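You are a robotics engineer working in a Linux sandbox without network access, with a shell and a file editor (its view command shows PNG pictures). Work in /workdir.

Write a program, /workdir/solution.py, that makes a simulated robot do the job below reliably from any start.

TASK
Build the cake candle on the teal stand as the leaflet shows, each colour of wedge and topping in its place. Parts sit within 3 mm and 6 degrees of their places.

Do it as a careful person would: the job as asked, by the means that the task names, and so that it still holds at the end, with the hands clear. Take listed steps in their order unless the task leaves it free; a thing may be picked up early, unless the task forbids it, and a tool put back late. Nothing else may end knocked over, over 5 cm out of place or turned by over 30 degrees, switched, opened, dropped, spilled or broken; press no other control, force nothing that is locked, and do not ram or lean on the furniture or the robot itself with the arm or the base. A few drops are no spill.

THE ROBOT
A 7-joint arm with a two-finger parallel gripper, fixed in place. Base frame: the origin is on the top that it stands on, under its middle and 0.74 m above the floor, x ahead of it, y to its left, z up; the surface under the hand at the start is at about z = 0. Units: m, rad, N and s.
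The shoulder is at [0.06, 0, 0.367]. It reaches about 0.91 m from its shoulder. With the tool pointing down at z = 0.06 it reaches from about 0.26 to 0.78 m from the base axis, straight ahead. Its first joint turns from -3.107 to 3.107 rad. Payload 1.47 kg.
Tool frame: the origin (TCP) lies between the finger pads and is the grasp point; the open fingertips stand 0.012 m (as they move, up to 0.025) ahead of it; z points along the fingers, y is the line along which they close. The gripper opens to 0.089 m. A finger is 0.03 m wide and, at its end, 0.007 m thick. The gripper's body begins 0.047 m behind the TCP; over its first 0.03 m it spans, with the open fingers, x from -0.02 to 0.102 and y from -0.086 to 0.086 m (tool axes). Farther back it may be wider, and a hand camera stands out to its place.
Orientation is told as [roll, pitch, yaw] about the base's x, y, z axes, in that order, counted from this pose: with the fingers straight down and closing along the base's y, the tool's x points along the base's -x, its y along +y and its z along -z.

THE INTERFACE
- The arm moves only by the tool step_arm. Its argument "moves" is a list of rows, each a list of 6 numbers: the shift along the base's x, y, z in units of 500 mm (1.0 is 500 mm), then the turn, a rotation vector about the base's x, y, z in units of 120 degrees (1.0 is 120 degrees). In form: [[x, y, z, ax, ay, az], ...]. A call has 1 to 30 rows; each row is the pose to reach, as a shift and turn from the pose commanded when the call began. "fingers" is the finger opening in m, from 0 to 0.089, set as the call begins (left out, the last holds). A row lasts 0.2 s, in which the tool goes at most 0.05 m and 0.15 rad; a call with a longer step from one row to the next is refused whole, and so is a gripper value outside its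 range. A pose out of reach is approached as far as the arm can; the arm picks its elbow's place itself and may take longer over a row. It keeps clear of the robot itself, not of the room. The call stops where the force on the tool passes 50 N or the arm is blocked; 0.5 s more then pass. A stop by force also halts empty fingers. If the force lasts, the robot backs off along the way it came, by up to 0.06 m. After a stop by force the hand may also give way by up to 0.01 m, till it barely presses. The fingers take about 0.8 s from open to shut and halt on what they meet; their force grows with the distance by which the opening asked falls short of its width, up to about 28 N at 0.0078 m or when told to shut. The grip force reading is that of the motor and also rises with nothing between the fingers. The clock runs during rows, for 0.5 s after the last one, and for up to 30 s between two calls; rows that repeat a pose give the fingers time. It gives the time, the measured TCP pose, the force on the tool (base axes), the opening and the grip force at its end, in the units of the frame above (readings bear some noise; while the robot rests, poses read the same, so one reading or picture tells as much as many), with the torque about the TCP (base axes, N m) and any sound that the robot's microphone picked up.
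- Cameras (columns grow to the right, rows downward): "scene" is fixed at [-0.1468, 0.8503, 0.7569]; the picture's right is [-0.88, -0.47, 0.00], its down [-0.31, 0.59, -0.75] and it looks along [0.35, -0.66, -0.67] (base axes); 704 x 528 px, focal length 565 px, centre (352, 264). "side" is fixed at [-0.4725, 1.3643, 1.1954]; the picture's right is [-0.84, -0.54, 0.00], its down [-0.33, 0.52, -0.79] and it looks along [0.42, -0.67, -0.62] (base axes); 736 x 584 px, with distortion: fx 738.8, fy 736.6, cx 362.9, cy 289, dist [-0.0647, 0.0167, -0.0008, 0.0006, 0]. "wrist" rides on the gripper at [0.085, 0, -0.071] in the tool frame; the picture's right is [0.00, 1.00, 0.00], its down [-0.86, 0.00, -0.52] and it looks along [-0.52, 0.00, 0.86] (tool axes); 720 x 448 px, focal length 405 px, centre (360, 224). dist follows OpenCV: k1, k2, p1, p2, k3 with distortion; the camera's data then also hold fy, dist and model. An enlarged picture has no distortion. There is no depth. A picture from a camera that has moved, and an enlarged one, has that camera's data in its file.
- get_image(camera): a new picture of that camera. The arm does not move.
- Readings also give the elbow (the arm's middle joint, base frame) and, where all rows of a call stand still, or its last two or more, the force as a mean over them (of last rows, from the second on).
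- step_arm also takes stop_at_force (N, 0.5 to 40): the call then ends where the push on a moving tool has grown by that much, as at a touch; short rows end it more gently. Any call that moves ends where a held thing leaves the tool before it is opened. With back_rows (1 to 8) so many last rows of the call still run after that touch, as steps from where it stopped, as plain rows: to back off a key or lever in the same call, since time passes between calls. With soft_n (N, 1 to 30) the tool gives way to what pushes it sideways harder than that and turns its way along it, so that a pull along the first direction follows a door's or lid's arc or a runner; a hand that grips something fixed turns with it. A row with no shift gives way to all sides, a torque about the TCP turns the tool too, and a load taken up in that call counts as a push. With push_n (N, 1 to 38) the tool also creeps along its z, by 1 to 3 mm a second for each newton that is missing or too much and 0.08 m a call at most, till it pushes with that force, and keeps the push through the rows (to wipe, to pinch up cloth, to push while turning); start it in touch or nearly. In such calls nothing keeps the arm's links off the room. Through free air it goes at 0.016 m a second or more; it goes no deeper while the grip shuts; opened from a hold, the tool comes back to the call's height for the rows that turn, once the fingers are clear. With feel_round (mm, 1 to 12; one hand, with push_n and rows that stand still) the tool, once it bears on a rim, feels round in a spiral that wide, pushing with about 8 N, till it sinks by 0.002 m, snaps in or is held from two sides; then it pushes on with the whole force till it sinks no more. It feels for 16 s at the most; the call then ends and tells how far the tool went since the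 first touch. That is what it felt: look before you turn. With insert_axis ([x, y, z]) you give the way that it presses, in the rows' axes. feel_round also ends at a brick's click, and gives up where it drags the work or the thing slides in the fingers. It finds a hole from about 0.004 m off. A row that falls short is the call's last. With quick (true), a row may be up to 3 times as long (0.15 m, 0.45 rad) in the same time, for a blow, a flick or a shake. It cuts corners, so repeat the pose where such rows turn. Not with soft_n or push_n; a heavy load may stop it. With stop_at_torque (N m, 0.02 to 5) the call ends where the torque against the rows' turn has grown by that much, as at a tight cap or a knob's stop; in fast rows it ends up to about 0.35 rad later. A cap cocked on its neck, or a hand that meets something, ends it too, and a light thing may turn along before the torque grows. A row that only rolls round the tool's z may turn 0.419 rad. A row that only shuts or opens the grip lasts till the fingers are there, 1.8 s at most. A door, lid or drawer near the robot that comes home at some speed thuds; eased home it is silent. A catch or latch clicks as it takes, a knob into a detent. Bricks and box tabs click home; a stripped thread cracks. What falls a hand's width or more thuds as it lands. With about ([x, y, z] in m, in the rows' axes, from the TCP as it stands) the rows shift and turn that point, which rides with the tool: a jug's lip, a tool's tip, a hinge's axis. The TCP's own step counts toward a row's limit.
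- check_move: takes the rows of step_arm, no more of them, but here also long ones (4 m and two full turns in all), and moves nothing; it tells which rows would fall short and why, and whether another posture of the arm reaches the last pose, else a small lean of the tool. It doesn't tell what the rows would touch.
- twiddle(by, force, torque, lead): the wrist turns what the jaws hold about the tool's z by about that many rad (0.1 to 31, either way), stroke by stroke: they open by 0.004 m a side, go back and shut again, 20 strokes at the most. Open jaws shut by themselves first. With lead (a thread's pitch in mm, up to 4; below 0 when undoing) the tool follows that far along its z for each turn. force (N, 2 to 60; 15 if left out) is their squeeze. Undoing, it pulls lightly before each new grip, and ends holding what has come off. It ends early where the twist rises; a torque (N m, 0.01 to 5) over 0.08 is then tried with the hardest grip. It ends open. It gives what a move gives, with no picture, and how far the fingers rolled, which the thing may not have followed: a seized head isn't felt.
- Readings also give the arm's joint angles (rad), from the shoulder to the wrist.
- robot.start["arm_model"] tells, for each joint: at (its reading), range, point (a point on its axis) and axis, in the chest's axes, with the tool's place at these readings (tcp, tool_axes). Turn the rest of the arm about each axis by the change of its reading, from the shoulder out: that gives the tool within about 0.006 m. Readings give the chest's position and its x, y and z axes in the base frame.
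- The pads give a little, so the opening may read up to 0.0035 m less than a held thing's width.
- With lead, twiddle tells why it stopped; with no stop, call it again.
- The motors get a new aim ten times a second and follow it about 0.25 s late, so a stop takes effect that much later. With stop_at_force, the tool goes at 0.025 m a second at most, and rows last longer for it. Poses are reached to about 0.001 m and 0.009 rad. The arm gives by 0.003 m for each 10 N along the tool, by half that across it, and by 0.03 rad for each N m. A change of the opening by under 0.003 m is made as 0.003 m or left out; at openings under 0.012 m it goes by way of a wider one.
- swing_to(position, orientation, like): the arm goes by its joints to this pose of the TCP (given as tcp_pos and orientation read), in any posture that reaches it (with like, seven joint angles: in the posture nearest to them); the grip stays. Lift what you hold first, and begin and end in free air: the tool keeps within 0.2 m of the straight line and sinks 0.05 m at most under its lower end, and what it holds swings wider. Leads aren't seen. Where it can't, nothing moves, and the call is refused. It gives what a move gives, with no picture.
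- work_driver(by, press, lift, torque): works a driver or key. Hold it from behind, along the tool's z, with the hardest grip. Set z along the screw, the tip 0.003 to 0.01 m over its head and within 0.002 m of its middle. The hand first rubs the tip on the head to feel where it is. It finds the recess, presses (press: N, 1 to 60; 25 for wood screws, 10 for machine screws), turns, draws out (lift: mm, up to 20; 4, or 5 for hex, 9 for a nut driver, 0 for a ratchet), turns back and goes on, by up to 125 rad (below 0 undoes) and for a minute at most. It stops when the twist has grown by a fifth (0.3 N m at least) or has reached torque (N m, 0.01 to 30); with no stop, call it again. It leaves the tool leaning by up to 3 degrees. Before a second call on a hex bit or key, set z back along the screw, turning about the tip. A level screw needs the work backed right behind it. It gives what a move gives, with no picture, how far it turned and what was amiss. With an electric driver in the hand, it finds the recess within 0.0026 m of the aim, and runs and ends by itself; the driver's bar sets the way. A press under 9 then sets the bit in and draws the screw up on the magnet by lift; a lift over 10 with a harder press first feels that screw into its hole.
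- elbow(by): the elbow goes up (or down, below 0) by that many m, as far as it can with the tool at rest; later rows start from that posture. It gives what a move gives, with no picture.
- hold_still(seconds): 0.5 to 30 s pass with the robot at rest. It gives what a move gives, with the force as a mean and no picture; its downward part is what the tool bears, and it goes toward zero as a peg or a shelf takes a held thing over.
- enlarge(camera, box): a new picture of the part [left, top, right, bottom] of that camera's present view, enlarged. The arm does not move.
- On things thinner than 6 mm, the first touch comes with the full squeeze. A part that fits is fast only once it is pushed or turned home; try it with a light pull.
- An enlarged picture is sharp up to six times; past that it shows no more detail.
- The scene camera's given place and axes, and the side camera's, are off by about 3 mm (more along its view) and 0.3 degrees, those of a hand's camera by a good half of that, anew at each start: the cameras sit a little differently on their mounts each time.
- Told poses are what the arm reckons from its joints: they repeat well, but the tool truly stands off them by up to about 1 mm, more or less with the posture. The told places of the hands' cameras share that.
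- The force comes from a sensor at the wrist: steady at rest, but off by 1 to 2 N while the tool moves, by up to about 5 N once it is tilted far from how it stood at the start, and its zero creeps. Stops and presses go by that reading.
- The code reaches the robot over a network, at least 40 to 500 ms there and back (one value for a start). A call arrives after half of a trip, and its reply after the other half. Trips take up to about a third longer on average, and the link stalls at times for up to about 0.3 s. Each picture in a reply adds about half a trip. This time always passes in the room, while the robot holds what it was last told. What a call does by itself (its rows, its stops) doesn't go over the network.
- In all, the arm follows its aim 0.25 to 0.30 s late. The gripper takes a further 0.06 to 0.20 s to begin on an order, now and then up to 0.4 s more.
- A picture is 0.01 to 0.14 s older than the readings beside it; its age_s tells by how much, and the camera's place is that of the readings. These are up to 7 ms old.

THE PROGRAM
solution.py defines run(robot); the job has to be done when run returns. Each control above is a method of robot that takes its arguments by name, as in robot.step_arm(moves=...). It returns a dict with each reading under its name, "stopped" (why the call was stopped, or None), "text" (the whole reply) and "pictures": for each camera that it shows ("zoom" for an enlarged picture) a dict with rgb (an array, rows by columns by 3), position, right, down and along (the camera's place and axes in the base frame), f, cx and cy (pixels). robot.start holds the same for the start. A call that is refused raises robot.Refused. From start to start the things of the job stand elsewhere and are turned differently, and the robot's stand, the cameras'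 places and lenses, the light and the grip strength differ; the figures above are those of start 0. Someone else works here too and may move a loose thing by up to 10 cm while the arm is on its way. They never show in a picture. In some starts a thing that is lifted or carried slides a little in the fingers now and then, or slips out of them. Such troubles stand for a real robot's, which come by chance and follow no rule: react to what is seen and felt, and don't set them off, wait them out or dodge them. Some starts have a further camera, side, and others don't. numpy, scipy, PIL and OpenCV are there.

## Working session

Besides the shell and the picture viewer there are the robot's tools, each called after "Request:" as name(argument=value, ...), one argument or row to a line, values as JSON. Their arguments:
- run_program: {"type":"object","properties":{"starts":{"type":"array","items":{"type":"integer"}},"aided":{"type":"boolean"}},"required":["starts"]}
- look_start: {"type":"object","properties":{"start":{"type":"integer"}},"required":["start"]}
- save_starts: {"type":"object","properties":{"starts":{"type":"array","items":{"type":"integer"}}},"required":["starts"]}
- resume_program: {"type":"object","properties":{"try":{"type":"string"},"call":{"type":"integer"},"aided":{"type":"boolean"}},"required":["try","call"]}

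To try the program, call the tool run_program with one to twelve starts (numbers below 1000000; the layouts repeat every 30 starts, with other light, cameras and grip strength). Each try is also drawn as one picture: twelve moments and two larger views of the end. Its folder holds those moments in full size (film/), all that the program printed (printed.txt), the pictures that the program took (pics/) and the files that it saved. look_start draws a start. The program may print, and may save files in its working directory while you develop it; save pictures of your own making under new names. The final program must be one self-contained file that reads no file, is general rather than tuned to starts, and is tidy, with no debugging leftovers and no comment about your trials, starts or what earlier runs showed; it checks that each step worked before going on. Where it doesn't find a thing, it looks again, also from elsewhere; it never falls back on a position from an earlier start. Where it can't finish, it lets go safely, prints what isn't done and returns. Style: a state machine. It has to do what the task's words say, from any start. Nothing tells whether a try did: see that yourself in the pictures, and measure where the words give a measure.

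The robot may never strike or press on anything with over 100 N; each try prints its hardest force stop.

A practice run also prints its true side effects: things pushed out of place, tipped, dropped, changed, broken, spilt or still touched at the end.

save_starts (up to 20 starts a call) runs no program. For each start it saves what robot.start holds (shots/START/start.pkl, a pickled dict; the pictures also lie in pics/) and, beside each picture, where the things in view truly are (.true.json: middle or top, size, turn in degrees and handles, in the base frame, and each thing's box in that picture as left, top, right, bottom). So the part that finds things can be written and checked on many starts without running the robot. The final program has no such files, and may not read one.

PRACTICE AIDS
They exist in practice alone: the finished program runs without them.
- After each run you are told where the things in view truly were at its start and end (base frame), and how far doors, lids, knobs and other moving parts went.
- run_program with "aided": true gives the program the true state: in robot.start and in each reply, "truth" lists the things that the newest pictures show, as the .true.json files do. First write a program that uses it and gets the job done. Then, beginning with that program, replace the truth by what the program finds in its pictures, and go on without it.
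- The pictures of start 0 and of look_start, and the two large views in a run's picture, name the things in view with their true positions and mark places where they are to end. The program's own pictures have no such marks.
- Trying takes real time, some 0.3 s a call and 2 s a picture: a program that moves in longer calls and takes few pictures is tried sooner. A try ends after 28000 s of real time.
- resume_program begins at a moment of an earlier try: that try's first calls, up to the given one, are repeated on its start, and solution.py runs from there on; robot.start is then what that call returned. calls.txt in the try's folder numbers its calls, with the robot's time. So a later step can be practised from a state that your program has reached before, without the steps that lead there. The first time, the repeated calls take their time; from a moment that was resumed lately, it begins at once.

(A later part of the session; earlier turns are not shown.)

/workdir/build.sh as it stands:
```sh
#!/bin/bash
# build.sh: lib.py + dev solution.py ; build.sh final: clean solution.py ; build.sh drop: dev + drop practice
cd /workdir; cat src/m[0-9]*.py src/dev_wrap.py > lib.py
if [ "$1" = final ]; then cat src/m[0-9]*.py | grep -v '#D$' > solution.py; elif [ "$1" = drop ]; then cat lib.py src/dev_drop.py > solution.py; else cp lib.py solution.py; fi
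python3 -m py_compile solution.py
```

```bash
cd /workdir; cat src/m3_view.py
```

```text
# ---------------------------------------------------------------- pictures

# Each colour is a line from lit to shaded in (log R/G, log G/B, log G), counted
# from the colour of the table in the same picture, with its spread about that line.
SHADES = {
    "wood": (0.030, [(-0.03, -0.06, 0.3), (0, 0, 0), (0.05, 0.12, -0.5), (0.08, 0.17, -1.2),
                     (0, 0, -1.2), (0, 0, 0)]),
    "rack": (0.025, [(0.06, 0.02, 0.15), (0.15, 0.19, -0.55), (0.2, 0.24, -1.1)]),
    "white": (0.035, [(-0.14, -0.3, 0.5), (-0.09, -0.19, 0.2), (-0.04, -0.11, -0.4),
                      (-0.11, -0.25, -0.6), (-0.11, -0.25, 0.1)]),
    "black": (0.055, [(-0.15, -0.33, -0.8), (-0.08, -0.2, -1.6), (0, -0.15, -3)]),
    "brown": (0.040, [(-0.02, -0.28, -0.3), (0.2, -0.12, -1.15), (0.27, -0.02, -1.7)]),
    "pink": (0.060, [(0.2, -0.42, 0.2), (0.42, -0.5, -0.3), (0.45, -0.3, -0.9)]),
    "yellow": (0.045, [(-0.03, 0.22, 0.35), (0.03, 0.66, 0.1), (0.09, 0.75, -0.6)]),
    "red": (0.120, [(0.75, -0.15, -0.8), (1.25, -0.3, -1.5), (1.0, 0, -2.3)]),
    "blue": (0.070, [(-0.12, -0.62, -0.5), (-0.28, -0.88, -0.9), (-0.15, -0.65, -1.8)]),
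    "purple": (0.050, [(0.02, -0.6, 0.1), (0.12, -0.73, -0.3), (0.16, -0.62, -1.1)]),
    "teal": (0.045, [(-0.25, -0.28, 0.5), (-0.32, -0.26, 0.1), (-0.34, -0.2, -1.0)]),
}
COLOURS = list(SHADES) + ["other"]
# What the sponge of a wedge may be taken for, and whether the glaze is the richer in colour.
SPONGE = {"pink": ("brown",), "brown": ("red", "rack")}
RICHER_GLAZE = {"pink": 1, "yellow": 1, "brown": -1}
SHADE_LOW = np.array([-0.8, -1.3, -3.0])
SHADE_STEP = np.array([0.0125, 0.0125, 0.1])
SHADE_CELLS = np.array([192, 192, 40])


@functools.cache
def colour_table():
    """The number of the nearest colour for each cell of the colour space."""
    scale = np.array([1, 0.75, 0.2], np.float32)
    cells = (np.indices(SHADE_CELLS).reshape(3, -1).T + 0.5) * SHADE_STEP + SHADE_LOW
    cells = cells.astype(np.float32) * scale
    least = np.full(len(cells), 5.0, np.float32)
    table = np.full(len(cells), COLOURS.index("other"), np.uint8)
    for number, (spread, line) in enumerate(SHADES.values()):
        for start, end in itertools.pairwise(np.array(line, np.float32) * scale):
            share = np.clip((cells - start) @ (end - start) / norm(end - start) ** 2, 0, 1)
            distance = norm(cells - start - share[:, None] * (end - start)) / spread
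            table[distance < least] = number
            least = np.minimum(least, distance)
    return table.reshape(SHADE_CELLS)


def label_colours(rgb):
    """The number of the colour of each pixel."""
    smooth = cv2.GaussianBlur(rgb.astype(np.float32), (0, 0), 0.8)
    red, green, blue = np.moveaxis(np.log(smooth + 4), 2, 0)
    shades = np.dstack([red - green, green - blue, green])
    some = shades[::4, ::4].reshape(-1, 3)
    wooden = np.all((some > (0.03, 0.2, 4.0)) & (some < (0.3, 0.58, 5.5)), 1)
    shades -= np.median(some[wooden], 0) if wooden.sum() > 200 else (0.15, 0.32, 5.0)
    clipped = smooth[..., 0] > 247
    shades[clipped, 0] = np.maximum(shades[clipped, 0], np.minimum(shades[clipped, 1] / 2, 0))
    cell = np.clip(((shades - SHADE_LOW) / SHADE_STEP).astype(int), 0, SHADE_CELLS - 1)
    return colour_table()[cell[..., 0], cell[..., 1], cell[..., 2]]


class View:
    """A picture of the wrist camera, with the colour of each pixel."""

    def __init__(self, picture, mount, tool, opening):
        self.tool, self.fingers = tool, fingers_at(tool, opening)
        axes = np.array([picture[name] for name in ("right", "down", "along")]).T
        self.told = pose(picture["position"], turn(turn_vector(axes)))
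        self.camera = self.told @ mount
        self.focal = picture["f"]
        self.centre = np.array([picture["cx"], picture["cy"]]) - 0.5
        self.rgb = np.ascontiguousarray(picture["rgb"])
        self.size = np.array(self.rgb.shape[1::-1])
        self.labels = label_colours(self.rgb)
        self.shielded = self.paint(self.fingers, 3) | self.paint(links_at(tool, opening), 6)

    @property
    def eye(self):
        return self.camera[:3, 3]

    def mask(self, *colours):
        return np.isin(self.labels, [COLOURS.index(c) for c in colours]).astype(np.uint8)

    def depth(self, points):
        return np.maximum((points - self.eye) @ self.camera[:3, 2], 5 * MM)

    def project(self, points):
        across = (points - self.eye) @ self.camera[:3, :2]
        return self.centre + self.focal * across / self.depth(points)[..., None]

    def rays(self, pixels):
        return (pixels - self.centre) / self.focal @ self.camera[:3, :2].T + self.camera[:3, 2]

    def on_level(self, pixels, height):
        """Where the rays through pixels meet a level."""
        rays = self.rays(pixels)
        return self.eye + rays * (height - self.eye[2]) / np.minimum(rays[..., 2:], -0.05)

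    def pick(self, image, pixels):
        cell = np.clip(np.rint(pixels), 0, self.size - 1).astype(int)
        return image[cell[..., 1], cell[..., 0]]

    def frames(self, pixels, border=3):
        return np.all((pixels > border) & (pixels < self.size - 1 - border), -1)

    def shows(self, pixels):
        """Whether pixels are in the picture and not on the hand."""
        return self.frames(pixels) & (self.pick(self.shielded, pixels) == 0)

    def hides(self, things, points):
        return screened(self.eye, things, points)

    def polygon(self, corners):
        """The corners that bound a convex piece in the picture, in order, and their pixels."""
        pixels = self.project(corners)
        order = cv2.convexHull(pixels.astype(np.float32), returnPoints=False)[:, 0]
        return corners[order], pixels[order]

    def outline(self, frame, pieces, count):
        """Points along the joint outline of convex pieces, their pixels and outward normals."""
        polygons = [self.polygon(place(frame, piece)) for piece in pieces]
        sides = [np.roll(pixels, -1, 0) - pixels for _, pixels in polygons]
        normals = [unit(side[:, ::-1] * (1, -1)) for side in sides]
        step = max(sum(norm(side).sum() for side in sides) / count, 1.0)
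        found = []
        for k, (corners, _) in enumerate(polygons):
            ends = np.r_[0, np.cumsum(norm(sides[k]))]
            along = np.interp(np.arange(step / 2, ends[-1], step), ends, np.arange(len(ends)))
            side = along.astype(int)
            points = corners[side] + (along - side)[:, None] * (
                np.roll(corners, -1, 0) - corners)[side]
            pixels = self.project(points)
            free = np.ones(len(points), bool)
            for other, (_, bounds) in enumerate(polygons):
                if other != k:
                    free &= (pixels @ normals[other].T
                             - np.sum(bounds * normals[other], 1)).max(1) > 0.7
            found.append((points[free], pixels[free], normals[k][side][free]))
        return [np.concatenate(column) for column in zip(*found)]

    def paint(self, things, margin):
        """A mask of the pixels that the things cover."""
        image = np.zeros(self.labels.shape, np.uint8)
        for thing in things:
            for solid in thing.kind.solids:
                pixels = self.polygon(place(thing.frame, solid))[1]
                cv2.fillConvexPoly(image, np.clip(pixels, -3e4, 3e4).round().astype(np.int32), 1)
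        return cv2.dilate(image, np.ones((2 * margin + 1,) * 2))


# ---------------------------------------------------------------- fitting shapes to pictures

ARM_ERROR = 0.7 * MM        # how far two views may disagree
SHAPE_ERROR = 0.3 * MM      # how far an outline may lie from its model's
# How many degrees a part may pitch, roll and spin between the pads.
LOOSENESS = {"wedge": (3.5, 0.3, 0.5), "candle": (2.5, 0.3, 0.5), "topping": (1, 2, 2),
             "flower": (2, 0.3, 8)}


def match(kind, frame, views, others=(), shifts=np.zeros((1, 3)), slack=1.5 * MM):
    """For each shift of a frame and each view: the share of the outline that is in sight,
    and how much more of the kind's colour lies just inside it than just outside."""
    middle = place(frame, kind.middle)
    sights, scores = np.zeros((2, len(shifts), len(views)))
    sponge = ("white", *SPONGE.get(kind.colour, ())) if kind.tumbled(frame) else ()
    numbers = [COLOURS.index(colour) for colour in (kind.colour, *sponge)]
    inset = 5 if sponge and kind.family == "candle" else 1      # its rim takes the table's colour
    for k, view in enumerate(views):
        gap = max(slack * view.focal / view.depth(middle), 1.5)
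        moves = (view.project(middle + shifts) - view.project(middle))[:, None]
        shares = []
        for pieces, side in ((kind.coat(frame), -inset), (kind.solids, 1)):
            points, pixels, normals = view.outline(frame, pieces, 60)
            samples = pixels + side * gap * normals + moves
            seen = view.shows(samples) & ~view.hides(others, points)
            if side > 0:
                alike = [other for other in others if other.kind.colour == kind.colour]
                seen &= ~view.hides(alike, view.on_level(pixels + gap * normals, 0))
            coloured = np.isin(view.pick(view.labels, samples),
                               numbers[:1] if side > 0 else numbers)
            shares.append((coloured & seen).sum(1) / (seen.sum(1) + 1))
            if side < 0:
                sights[:, k] = seen.sum(1) / max(len(points), 1)
        scores[:, k] = shares[0] - shares[1]
    return sights, scores


def agreement(sights, scores):
    """One score for all views, which is lower where little was in sight."""
    return np.sum(sights * scores, -1) / np.maximum(sights.sum(-1) + 0.05, 0.7)


def best_match(kind, frames, views, others, shifts, **options):
    """The shifted frame that agrees best with the views, and its score."""
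    scores = np.array([agreement(*match(kind, frame, views, others, shifts, **options))
                       for frame in frames])
    best = np.argmax(scores.max(1))
    plateau = scores[best] > scores[best].max() - 0.02
    return shifted(frames[best], shifts[plateau].mean(0)), scores[best].max()


def features(thing, view):
    """Where a thing should show edges: points, their pixels, the edges' normals in the
    picture, and which of them are on its outline."""
    kind, rotation = thing.kind, thing.frame[:3, :3]
    found = [view.outline(thing.frame, kind.coat(thing.frame), 160)]
    if (view.eye - thing.middle) @ rotation[:, 2] > 0:
        found += [view.outline(thing.frame, [hole], 20) for hole in kind.holes]
    if kind.lines is not None and view.depth(thing.middle) < 0.2 + 0.2 * kind.tumbled(thing.frame):
        points = place(thing.frame, kind.lines[:, 0])
        facing = np.sum(unit(view.eye - points) * (kind.lines[:, 2] @ rotation.T), 1) > 0.25
        pixels = view.project(points)
        along = unit(view.project(points + MM * kind.lines[:, 1] @ rotation.T) - pixels)
        found.append((points[facing], pixels[facing], along[facing, ::-1] * (1, -1)))
    points, pixels, normals = (np.concatenate(column) for column in zip(*found))
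    return points, pixels, normals, np.arange(len(points)) < len(found[0][0])


def edges(thing, view, others, reach):
    """Colour edges near a thing's features: the points, how many pixels each moves across
    its edge for a shift in space and for a swelling, how far off the edge is and how clear."""
    points, pixels, normals, outer = features(thing, view)
    seen = view.frames(pixels, 6) if thing in view.fingers else view.shows(pixels)
    seen &= ~view.hides(others, points)
    if seen.sum() < 8:
        return np.zeros((0, 3)), np.zeros((0, 3)), np.zeros(0), np.zeros(0), np.zeros(0)
    points, pixels, normals, outer = points[seen], pixels[seen], normals[seen], outer[seen]
    offsets = span(reach + 1.5, 0.5)
    samples = pixels[:, None] + offsets[:, None] * normals[:, None]
    beside = normals[:, None, ::-1] * (1, -1)
    profile = sum(cv2.remap(view.rgb, (samples + k * beside).astype(np.float32), None,
                            cv2.INTER_LINEAR).astype(float) for k in (-1, 0, 1)) / 3
    change = profile[:, 4:] - profile[:, :-4]
    contrast = norm(change - 0.6 * change.mean(2, keepdims=True))
    offsets = offsets[2:-2]
    peaks = (contrast[:, 1:-1] >= contrast[:, :-2]) & (contrast[:, 1:-1] > contrast[:, 2:])
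    merit = peaks * np.sqrt(contrast[:, 1:-1]) * np.exp(-0.5 * (offsets[1:-1] / reach) ** 2)
    rows, peak = np.arange(len(points)), merit.argmax(1) + 1
    before, top, after = (contrast[rows, peak + k] for k in (-1, 0, 1))
    offset = offsets[peak] + 0.25 * np.clip(
        (after - before) / np.maximum(2 * top - before - after, 1e-6), -1, 1)
    clear = np.clip((top - 4) / 12, 0, 1) * (merit.max(1) > 0)
    outward = np.sum(normals * (pixels - view.centre), 1, keepdims=True)
    slopes = np.hstack([view.focal * normals, -outward]) @ view.camera[:3, :3].T
    depth = view.depth(points)
    return points, slopes / depth[:, None], outer * view.focal / depth, offset, clear


def robust_step(slopes, offsets, weights, so_far):
    """Least squares that heeds outliers little, for unknowns of unit spread."""
    step, trust = np.zeros(len(so_far)), weights
    for spread in (1.5, 1.0, 0.7, 0.7):
        trust = weights / (1 + ((offsets - slopes @ step) / spread) ** 2)
        weighted = slopes.T * trust
        step = np.linalg.solve(weighted @ slopes + np.eye(len(step)), weighted @ offsets - so_far)
    return step, trust


def freedom(shifts=(), turns=()):
    """The motions a fit may make, each as long as it is likely."""
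    return np.array([np.r_[s, 0, 0, 0] for s in shifts] + [np.r_[0, 0, 0, t] for t in turns]).T


def refine(things, views, others, motions):
    """Moves things as one body onto the edges in the views, above all the first; tells what
    share of their features found an edge."""
    starts, centre = [thing.frame for thing in things], things[0].middle
    amounts = np.zeros(motions.shape[1])
    for reach in (4, 3, 2.5, 2.5):
        found, errors = [], []
        for view, thing in itertools.product(views, things):
            points, slopes, swells, offsets, clear = edges(
                thing, view, [t for t in (*others, *things) if t is not thing], reach)
            found.append((np.hstack([slopes, np.cross(points - things[0].middle, slopes)]),
                          offsets, clear))
            errors.append(np.c_[ARM_ERROR * (view is not views[0]) * slopes, SHAPE_ERROR * swells])
        slopes, offsets, clear = (np.concatenate(column) for column in zip(*found))
        step, trust = robust_step(np.hstack([slopes @ motions, block_diag(*errors)]), offsets,
                                  0.3 * clear, np.r_[amounts, np.zeros(4 * len(errors))])
        amounts += step[:len(amounts)]
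        for thing, start in zip(things, starts):
            thing.frame = twist(start, centre, motions @ amounts)
    return trust.sum() / 0.3 / max(len(trust), 30)


def refine_best(things, views, others, motions, starts):
    """Like refine, but begun after each of several motions; keeps the fit that comes out best."""
    fits = []
    for start in starts:
        copies = [Thing(t.kind, twist(t.frame, things[0].middle, start)) for t in things]
        quality = refine(copies, views, others, motions)
        fits.append((quality - 15 * norm(start[:3]) - 0.04 * start[3:].any(), quality, copies))
    _, quality, copies = max(fits, key=lambda fit: fit[0])
    for thing, copy in zip(things, copies):
        thing.frame = copy.frame
    return quality


def fit_held(part, view):
    """Finds how a part has slid and turned between the pads; tells how well it then fits."""
    closing = view.tool[:3, 1]
    level = unit(np.cross(closing, EZ))
    up = np.cross(level, closing)
    pitch, roll, spin = LOOSENESS[part.kind.family]
    motions = freedom((0.9 * MM * level, 1.2 * MM * up, 0.3 * MM * closing),
                      (pitch * DEG * closing, roll * DEG * level, spin * DEG * up))
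    turns = [np.zeros(3)] + [way * 2 * spread * DEG * axis for way in (1, -1)
                             for spread, axis in ((pitch, closing), (spin, up)) if spread > 2]
    starts = [np.r_[(aside * level - sink * up) * MM, twirl] for aside, sink, twirl
              in itertools.product((0, 1.8, -1.8), (0, 2.5, -2.5, 5, 7.5), turns)]
    return refine_best([part], [view], view.fingers, motions, starts)


def calibrate(views):
    """How the camera truly sits on the hand, from the outline of the fingers in the views."""
    spreads = np.array([1.5, 1.5, 3, 2, 2, 2]) * MM

    def remount(amounts):
        mount = twist(np.eye(4), np.zeros(3), amounts * spreads)
        for view in views:
            view.camera = view.told @ mount
        return mount

    def finger_edges(view, finger, reach):
        points, slopes, _, offsets, clear = edges(finger, view, (), reach)
        clear *= place(np.linalg.inv(finger.frame), points)[:, 2] > -0.03
        moved = np.hstack([slopes @ view.told[:3, :3],
                           np.cross(points - view.eye, slopes) @ view.told[:3, :3]])
        return -moved * spreads, offsets, 0.1 * clear

    fits = []
    for depth in (0, -1.7, 1.7):
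        amounts = np.r_[depth * EZ, 0, 0, 0]
        for reach in (14, 10, 6, 4, 3, 2):
            remount(amounts)
            found = [finger_edges(view, finger, reach) for view in views for finger in view.fingers]
            step, trust = robust_step(*map(np.concatenate, zip(*found)), amounts)
            amounts += step
        fits.append((trust.sum(), amounts))
    return remount(max(fits, key=lambda fit: fit[0])[1])
```

```bash
cd /workdir; cat src/m4_find.py
```

```text
# ---------------------------------------------------------------- finding things

ON_TABLE = freedom((5 * MM * EX, 5 * MM * EY), (0.1 * EZ,))
UNEVEN = freedom((MM * EZ,), (0.12 * EX, 0.12 * EY))
ANY_WAY = freedom(4 * MM * np.eye(3), 0.12 * np.eye(3))
BARE = ("wood", "rack")
BASE_AXIS = np.array([0.06, 0, 0])
REACH = 0.93
GRAZING = 17 * DEG      # a line of sight flatter than this tells little


def colour_share(views, points, colours):
    """In how many views each point has one of the colours, and in how many it is in sight."""
    hits = sights = 0
    for view in views:
        pixels = view.project(points)
        shown = view.shows(pixels)
        hits, sights = hits + shown * view.pick(view.mask(*colours), pixels), sights + shown
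    return hits.astype(int), sights


def best_views(views, point, count=4):
    showing = [view for view in views if view.shows(view.project(point))]
    return sorted(showing, key=lambda view: norm(view.eye - point))[:count]


def spots(kind, views, known, base, fallen):
    """Middles of patches of a kind's colour and about its size, on the table or on a base,
    apart from known things."""
    painted = np.vstack(kind.painted)
    height, half = painted[:, 2].mean(), np.ptp(painted[:, :2], axis=0).min() / 2
    if base:
        height, known = height + base.deck, [t for t in known if t.kind.colour == kind.colour]
    found = []
    for view in views:
        mask = view.mask(kind.colour) & ~view.paint(known, 1)
        if fallen and kind.family == "wedge":
            mask = cv2.morphologyEx(mask, cv2.MORPH_CLOSE, np.ones((13, 13)))
        contours = cv2.findContours(mask, cv2.RETR_EXTERNAL, cv2.CHAIN_APPROX_SIMPLE)[0]
        cv2.drawContours(mask, contours, -1, 1, -1)
        inner = cv2.GaussianBlur(cv2.distanceTransform(mask, cv2.DIST_L2, 5), (0, 0), 1.5)
        rows, columns = np.nonzero((inner >= cv2.dilate(inner, np.ones((9, 9)))) & (inner > 1.5))
        points = view.on_level(np.c_[columns, rows], height)
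        size = (inner[rows, columns] + 1) * view.depth(points) / view.focal / half
        within = base.covers(points, 8 * MM) if base else norm(points - BASE_AXIS) < REACH
        within &= unit(view.eye - points)[:, 2] > np.sin(GRAZING)
        found += [(abs(s - 1), p) for s, p in zip(size[within], points[within]) if 0.4 < s < 1.5]
    kept = []
    for _, point in sorted(found, key=lambda entry: entry[0]):
        if all(norm(point - other) > 0.7 * half for other in kept):
            kept.append(point)
    return kept


def base_under(things, point):
    """The highest of the things on which something at a point may lie; None for the table."""
    return max((t for t in things if t.deck and t.deck < point[2] and t.covers(point, 3 * MM)),
               key=lambda thing: thing.deck, default=None)


def rest_frames(kind, spot, base, fallen):
    """The ways a thing may stand or lie at a spot, on the table or on a base."""
    yaws = np.arange(0, 360 / kind.turns, 10) * DEG if kind.turns else [0]
    rotations = [turn(yaw * EZ) for yaw in yaws]
    if kind.family == "topping" or fallen and kind.family == "flower":
        rotations += [turn(yaw * EZ) @ turn(rest) for rest in kind.rests for yaw in circle(20)]
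    frames = [kind.resting(spot, rotation, base.deck if base else 0) for rotation in rotations]
    for socket in base.sockets if base and kind.waist else ():
        if norm((socket - spot)[:2]) < 22 * MM:
            frames = [kind.nested(socket, np.eye(3)), *frames] + [
                kind.nested(socket, turn(yaw * EZ) @ turn(tilt))
                for tilt in tilts(47, 70, 95, 120) for yaw in circle(12)] + [
                kind.nested(socket, turn(180 * DEG * EY))]
    return frames


def in_line(things, spot, views):
    """The things that are near enough to the lines of sight to hide what is at a spot."""
    rays = unit(np.array([view.eye for view in views]) - spot)
    return [t for t in things if norm(np.cross(rays, t.middle - spot)).min() < t.kind.radius + 0.09]


class Silhouette:
    """How well a wedge or a candle near a spot, turned any way, covers its colours in views."""

    def __init__(self, kind, spot, views, others):
        self.kind, self.views, self.spot, self.others = kind, views, spot, others
        heights = kind.facets[0][:, 2] / MM
        self.layers = np.searchsorted(WEDGE_STRIPES, heights) % 2 * (kind.family == "wedge")
        self.maps = []
        for view in views:
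            columns, rows = (np.arange(0, size, 4) + 1.5 for size in view.size)
            rays = unit(view.rays(grid(rows, columns)[:, ::-1]))
            hidden = view.hides(others, view.eye + rays * (norm(view.eye - spot) - 10 * MM))
            blind = cv2.resize(hidden.reshape(len(rows), -1).astype(np.uint8), view.size)
            blind |= view.shielded | view.paint([t for t in others if t.kind is kind], 1)
            body = view.mask(kind.colour, *SPONGE.get(kind.colour, ())) * 2.0 - 1
            body[view.mask("rack") & view.paint([t for t in others if t.kind is RACK], 2) > 0] = -1
            body[(body < 0) & (view.rgb[..., 1] < 0.5 * np.median(view.rgb[..., 1]))] = 0
            image = np.dstack([body, 0.4 * view.mask("white") - 0.7 * body - 0.3])
            image[blind > 0] = 0
            image[[0, -1]] = image[:, [0, -1]] = 0
            self.maps.append(cv2.GaussianBlur(image, (0, 0), 1.0))

    def scores(self, frames):
        """About 1 for a frame that covers just the right colours, less for any other."""
        points, normals = self.kind.facets
        places, total = place(frames, points), 0
        for view, image in zip(self.views, self.maps):
            eyes = place(np.linalg.inv(frames), view.eye)
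            areas = (np.maximum(eyes @ normals.T - np.sum(points * normals, 1), 0)
                     / view.depth(places) ** 3 * view.depth(self.spot) ** 2)
            values = view.pick(image, view.project(places))[:, np.arange(len(points)), self.layers]
            total += (areas * values).sum(1)
        astray = norm(np.cross(place(frames, self.kind.middle) - self.spot,
                               unit(self.views[0].eye - self.spot))) - 25 * MM
        sunk = -places[..., 2].min(1) - MM
        return 4 * total / len(self.views) - np.maximum([astray, sunk], 0).sum(0) / (30 * MM)

    def climb(self, frames, motions):
        """The best frame that comes of trying ever smaller random motions on the best so far."""
        random, scores = np.random.default_rng(0), self.scores(frames)
        for size in np.geomspace(2, 0.15, 14):
            best = np.argsort(-scores)[:30]
            trials = frames[random.choice(best, 130)]
            steps = random.normal(0, size, (len(trials), motions.shape[1])) @ motions.T
            middles = place(trials, self.kind.middle) + steps[:, :3]
            trials[:, :3, :3] = turn(steps[:, 3:]) @ trials[:, :3, :3]
            trials[:, :3, 3] = middles - trials[:, :3, :3] @ self.kind.middle
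            frames = np.concatenate([frames[best], trials])
            scores = np.r_[scores[best], self.scores(trials)]
        return frames[scores.argmax()]

    def at_rest(self, rest, height):
        """The best frame in which it lies in one of its rests on a level."""
        view, kind = self.views[0], self.kind
        rise = Thing(kind, kind.resting(self.spot, turn(rest), height)).middle[2]
        spot = view.on_level(view.project(self.spot), rise)
        frames = [kind.resting(spot, turn(yaw * EZ) @ turn(rest), height) for yaw in circle(30)]
        frames = np.concatenate([shifted(frames, shift) for shift in square(12 * MM, 6 * MM)])
        return self.climb(frames, ON_TABLE)

    def glaze(self, frame):
        """From 1 where the glaze of a wedge shows at the top of a frame, to -1 at its foot."""
        points, normals = self.kind.facets
        heights, contrasts = points[:, 2] / MM, [0]
        for view in self.views:
            pixels = view.project(place(frame, points))
            seen = view.shows(pixels) & (np.abs(normals[:, 2]) < 0.1) & (
                unit(normals) @ frame[:3, :3].T @ unit(view.eye - self.spot) > 0.3)
            colours = view.pick(view.rgb, pixels) + 1.0
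            richness = 1 - colours.min(1) / colours.max(1)
            bands = [richness[seen & (np.abs(heights - middle) < 4)] for middle in (35, 5)]
            if min(map(len, bands)) > 3:
                contrasts.append(np.median(bands[0]) - np.median(bands[1]))
        return np.clip(RICHER_GLAZE[self.kind.colour] * sum(contrasts) / 0.06, -1, 1)

    def wick(self, frame):
        """From 1 where the wick of a candle shows at the top of a frame, to -1 at its foot."""
        votes = 0
        for view, way in itertools.product(self.views, (1, -1)):
            line = place(frame, self.kind.middle + way * np.arange(40, 54, 2)[:, None] * MM * EZ)
            across = unit(np.cross(frame[:3, 2], view.eye - line[0]))
            pixels = view.project(line[:, None] + span(5 * MM, 0.5 * MM)[:, None] * across)
            white = view.pick(view.mask("white"), pixels) > 0
            telling = (view.shows(pixels).all(1) & ~white[:, [0, -1]].any(1)
                       & ~view.hides([Thing(self.kind, frame), *self.others], line))
            votes += way * np.sum(telling * np.where(white.any(1), 1, -1))
        return np.clip(votes / len(line), -1, 1)


def tumbled_fits(kind, spot, views, others, base, guess):
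    """Merits and fits of a wedge or a candle that may lie or lean any way near a spot."""
    silhouette = Silhouette(kind, spot, views, others)
    height = base.deck if base else 0
    flat = np.array([silhouette.at_rest(rest, height) for rest in (np.zeros(3), *kind.rests)])
    flat = flat[np.argsort(-silhouette.scores(flat))]
    flip = twist(np.eye(4), kind.middle, np.r_[0, 0, 0, np.pi * EX])
    flat = [*flat[:4], *(f @ flip for f in flat[:2] if abs(f[2, 2]) < 0.5)]
    leaning = [silhouette.climb(frame[None], ANY_WAY) for frame in (*flat[:3], guess)]
    fits, topside = [], silhouette.glaze if kind.family == "wedge" else silhouette.wick
    for frames, motions, favour in ((flat, ON_TABLE, 0.06),
                                    ([guess, *leaning, *(leaning @ flip)], ANY_WAY, 0)):
        for thing in (Thing(kind, frame) for frame in frames):
            quality = refine([thing], views, others, motions)
            cover = min(silhouette.scores(thing.frame[None])[0],
                        0.4 + agreement(*match(kind, thing.frame, views, others))[0])
            fits.append(((quality + cover) / 2 + favour + 0.1 * topside(thing.frame), thing))
    return fits


def locate(kind, spot, views, others, reach, base=None, guess=None, fallen=False):
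    """The thing near a spot that fits the views best, above all the first; its score, and its
    lead over the best that lies otherwise.  Without a guess, it is sought less thoroughly."""
    others = in_line(others, spot, views)
    frames = ([] if guess is None else [guess]) + rest_frames(kind, spot, base, fallen)
    shifts = square(reach, reach / 6)
    scores = np.array([agreement(*match(kind, frame, views, others, shifts)) for frame in frames])
    favours = np.zeros(len(frames))
    favours[0] = 0.1 * (guess is not None and base is not None and tilt_of(guess) < 10 * DEG)
    tried, fits = [], []
    for k in np.argsort(-scores.max(1) - favours, kind="stable"):
        thing = Thing(kind, shifted(frames[k], shifts[scores[k] > scores[k].max() - 0.02].mean(0)))
        if not all(thing.differs(other) for other in tried):
            continue
        tried.append(Thing(kind, thing.frame))
        motions = ON_TABLE
        if base and (kind.family == "wedge" or not thing.upright):
            motions = np.hstack([ON_TABLE, UNEVEN * (0.4 if thing.upright else 1)])
        quality = refine([thing], views, others, motions)
        if base and tilt_of(thing.frame) < 3.5 * DEG and kind.family == "wedge":
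            thing.frame = kind.resting(thing.middle, tipped(thing.frame[:3, :3], 0), base.deck)
            refine([thing], views, others, ON_TABLE)
        sights, close = match(kind, thing.frame, views, others, square(1.2, 0.4) * MM, 1.1 * MM)
        fits.append(((quality + agreement(sights.max(0), close.max(0))) / 2 + favours[k], thing))
        if len(fits) == (1 if guess is None or kind.family != "topping" else 8):
            break
    D("merit", fits[0][0]) if kind.lines is not None else 0  #D
    if kind.facets and (fallen or guess is not None and fits[0][0] < 0.55):
        fits = tumbled_fits(kind, spot, views, others, base, fits[0][1].frame)
    merit, best = max(fits, key=lambda fit: fit[0])
    lead = min((merit - other for other, thing in fits if thing.differs(best)), default=1)
    return best, agreement(*match(kind, best.frame, views, others))[0], lead


def stands_on_table(kind, spot, views):
    """Whether there is bare table round a spot, as there isn't round a printed figure."""
    ring = spot * (1, 1, 0) + np.array([(kind.radius + 12 * MM) * heading(a) for a in circle(24)])
    hits, sights = colour_share(views, ring, BARE)
    return hits.sum() > 0.3 * sights.sum()


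def find(kind, views, known, bases=()):
    """Things of a kind apart from known ones, the likeliest first.  Where bases are given,
    they may have fallen, and lie on those as well as on the table."""
    found = []
    for base in (None, *bases):
        for spot in spots(kind, views, known, base, bool(bases)):
            near = best_views(views, spot)
            if not near or not (base or stands_on_table(kind, spot, views)) or any(
                    norm(thing.middle - spot) < kind.radius / 2 for _, thing in found):
                continue
            thing, score, _ = locate(kind, spot, near, known, max(10 * MM, kind.radius / 3), base,
                                     fallen=bool(bases))
            if score > 0.5 and not any(other.holds(thing.middle) for other in known):
                found.append((score - 0.15 * bool(base), thing))
    kept = []
    for _, thing in sorted(found, key=lambda entry: -entry[0]):
        if all(norm(np.cross(unit(thing.middle - views[0].eye), other.middle - thing.middle))
               > 0.6 * kind.radius for other in kept):
            kept.append(thing)
    return kept


def find_leaflet(views, stand):
    """The leaflet behind the stand: paper along its margins, bare table before its foot."""
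    left, top_left, right, top_right = LEAFLET_FACE

    def best(frames, inset):
        rise = inset * unit(top_left - left)
        paper = np.vstack([np.linspace(left + inset * EX, right - inset * EX, 12) + rise,
                           np.linspace(left, top_left, 13)[1:9] + inset * EX,
                           np.linspace(right, top_right, 13)[1:9] - inset * EX])
        table = np.vstack([np.linspace(left, right, 9) - inset * EY] + [
            foot + grid(way * np.array([inset, 0.035]), [0.002, 0.02], [0])
            for way, foot in ((-1, left), (1, right))]) * (1, 1, 0)
        shares = []
        for points, colours in ((paper, ("white",)), (table, BARE)):
            hits, sights = colour_share(views, place(frames, points), colours)
            shares.append(np.where(sights > 0, hits / np.maximum(sights, 1), 0.5).mean(1))
        scores = shares[0] * shares[1]
        return frames[scores.argmax()], scores.max()

    turned = np.array([flat_pose(*stand.middle[:2], 0, yaw) for yaw in circle(90)])
    shifts = np.array([pose(s) for s in grid(span(0.14, 0.02), np.arange(0.1, 0.34, 0.012), [0])])
    frame = best((turned[:, None] @ shifts).reshape(-1, 4, 4), 12 * MM)[0]
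    frame, score = best(frame @ np.array([flat_pose(x, y, 0, yaw) for x, y, yaw in grid(
        span(0.027, 0.003), span(0.021, 0.003), span(4 * DEG, DEG))]), 5 * MM)
    if score < 0.7:
        return None
    leaflet = Thing(LEAFLET, frame)
    refine([leaflet], views, (), ON_TABLE)
    D("leaflet", score)  #D
    return leaflet


def find_rack(views, known):
    """The wooden bar that lies among the parts, by its row of dark holes."""
    pitch, height = RACK_HOLES[1, 0] - RACK_HOLES[0, 0], RACK_HOLES[0, 2] - 2 * MM
    frames, darks = [], []
    for view in views:
        light = np.log(cv2.GaussianBlur(view.rgb[..., 1], (0, 0), 0.8).astype(np.float32) + 4)
        dark = cv2.morphologyEx(light, cv2.MORPH_BLACKHAT, np.ones((15, 15))) > 0.3
        _, patches, sizes, pixels = cv2.connectedComponentsWithStats(dark.astype(np.uint8))
        dots = view.on_level(pixels, height)
        widths = sizes[:, 2:4] * view.depth(dots)[:, None] / view.focal
        round_ = (widths.min(1) > 4 * MM) & (widths.max(1) < 16 * MM)
        darks.append(cv2.dilate(round_[patches].astype(np.uint8), np.ones((3, 3))))
        for first, second in itertools.combinations(dots[round_], 2):
            steps = round(norm(second - first) / pitch)
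            if 2 <= steps <= 5 and abs(norm(second - first) - steps * pitch) < 3 * MM:
                frames += [flat_pose(*first[:2], 0, bearing(second - first)) @ pose(-x * EX)
                           for x in RACK_HOLES[:6 - steps, 0]]
    if not frames:
        return None
    holes = place(np.array(frames), RACK_HOLES - 2 * MM * EZ)
    hits = sights = 0
    for view, dark in zip(views, darks):
        pixels = view.project(holes)
        hits += view.shows(pixels) * view.pick(dark, pixels)
        sights += view.shows(pixels)
    scores = ((hits + 0.06) / (sights + 0.3)).mean(1) * (hits > 0).mean(1)
    if scores.max() < 0.5:
        return None
    rack = Thing(RACK, frames[scores.argmax()])
    refine([rack], best_views(views, rack.middle), known, ON_TABLE / 4)
    return rack


def rib_bearing(stand, views):
    """The direction of one of the stand's six ribs, which show as dark lines."""
    angles = circle(720)
    polar = grid(angles, np.arange(32, 68) * MM)
    points = stand.frame[:3, 3] + np.c_[polar[:, 1] * np.cos(polar[:, 0]),
                                        polar[:, 1] * np.sin(polar[:, 0]),
                                        np.full(len(polar), STAND_FLOOR + MM)]
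    wave = 0
    for view in views:
        pixels = view.project(points)
        light = np.log(view.pick(view.rgb, pixels)[:, 1] + 4.0).reshape(len(angles), -1)
        whole = view.shows(pixels).reshape(len(angles), -1).all(1)
        light = np.median(light, 1)
        dark = np.maximum(ndimage.median_filter(light, 41, mode="wrap") - light, 0) * whole
        sixths = (dark.reshape(6, -1) * np.exp(6j * angles[:120])).sum(1)
        pairs = unit(np.c_[sixths.real, sixths.imag]) @ (1, 1j) * np.sqrt(
            np.minimum(abs(sixths), np.roll(abs(sixths), 3)))
        wave += pairs.sum() / view.depth(stand.middle) ** 2
    return np.angle(wave) / 6


class Clutter:
    """The table, and the space over it that looks taken up by things outside the kit."""

    def __init__(self):
        ticks = span(0.96, 12 * MM)
        self.shape = (len(ticks), len(ticks))
        self.cells = grid(ticks, ticks, [0])
        heights = np.r_[20:140:12, 140:300:20] * MM
        self.points = self.cells[:, None] + heights[:, None] * EZ
        self.hits, self.sights = np.zeros((2, len(self.cells)))
        self.taken, self.clear = np.zeros((2, *self.points.shape[:2]), bool)
        self.bare = np.zeros((0, 3))
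        self.sides = np.array([[0, 0, 1.0]])

    def over_table(self, points, margin):
        return outside(self.sides, points) < -margin

    def find_table(self, view, things):
        hits, sights = colour_share([view], self.cells, ("wood",))
        self.hits += hits
        self.sights += sights * (view.pick(view.paint(things, 2), view.project(self.cells)) == 0)
        patches, count = ndimage.label(ndimage.binary_opening(
            (self.hits > 0.6 * self.sights).reshape(self.shape), np.ones((4, 4))))
        if count:
            sizes = np.bincount(patches.ravel())
            sizes[0] = 0
            self.bare = self.cells[sizes[patches.ravel()] > 0.2 * sizes.max()]
            self.sides = footprint(self.bare)

    def carve(self, view, low, tall):
        """Take in a view, given the known things that one can and can't see over."""
        blind = view.paint(tall, 6) | view.shielded
        strange = 1 - (view.paint(low, 5) | view.mask("wood") | blind)
        strange = cv2.dilate(cv2.morphologyEx(strange, cv2.MORPH_OPEN, np.ones((7, 7))),
                             np.ones((7, 7)))
        rows, levels = np.nonzero(~self.clear & self.over_table(self.cells, 0)[:, None])
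        pixels = view.project(self.points[rows, levels])
        seen = view.frames(pixels) & (view.depth(self.points[rows, levels]) > 0.06)
        odd = view.pick(strange, pixels) > 0
        self.clear[rows, levels] = seen & ~odd & (view.pick(blind, pixels) == 0)
        rows, levels, pixels = rows[seen & odd], levels[seen & odd], pixels[seen & odd]
        self.taken[rows, levels] |= self.over_table(view.on_level(pixels, 0), 0.015)

    def foreign(self, things):
        """Points that fill the clutter, which stands on the table and not on known things."""
        filled = self.taken & ~self.clear
        filled[:, 3:] = False
        for level in range(1, filled.shape[1]):
            filled[:, level] |= filled[:, level - 1] & ~self.clear[:, level]
        points = self.points[filled]
        points = points[self.over_table(points, 0.015)]
        for thing in things:
            points = points[outside(footprint(place(thing.frame, thing.kind.corners)), points)
                            > 15 * MM]
        return points
```

```bash
cd /workdir; ./build.sh final; wc -l solution.py; awk 'length>100' solution.py | wc -l; grep -nE "#D|\bD\(|truth|open\(|pickle" solution.py; cp solution.py tmp/final_a.py; ls runs/019_start154
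```

```text
2539 solution.py
0
calls.txt
film
film.png
log.pkl
pics
printed.txt
solution.py
trace.txt
```

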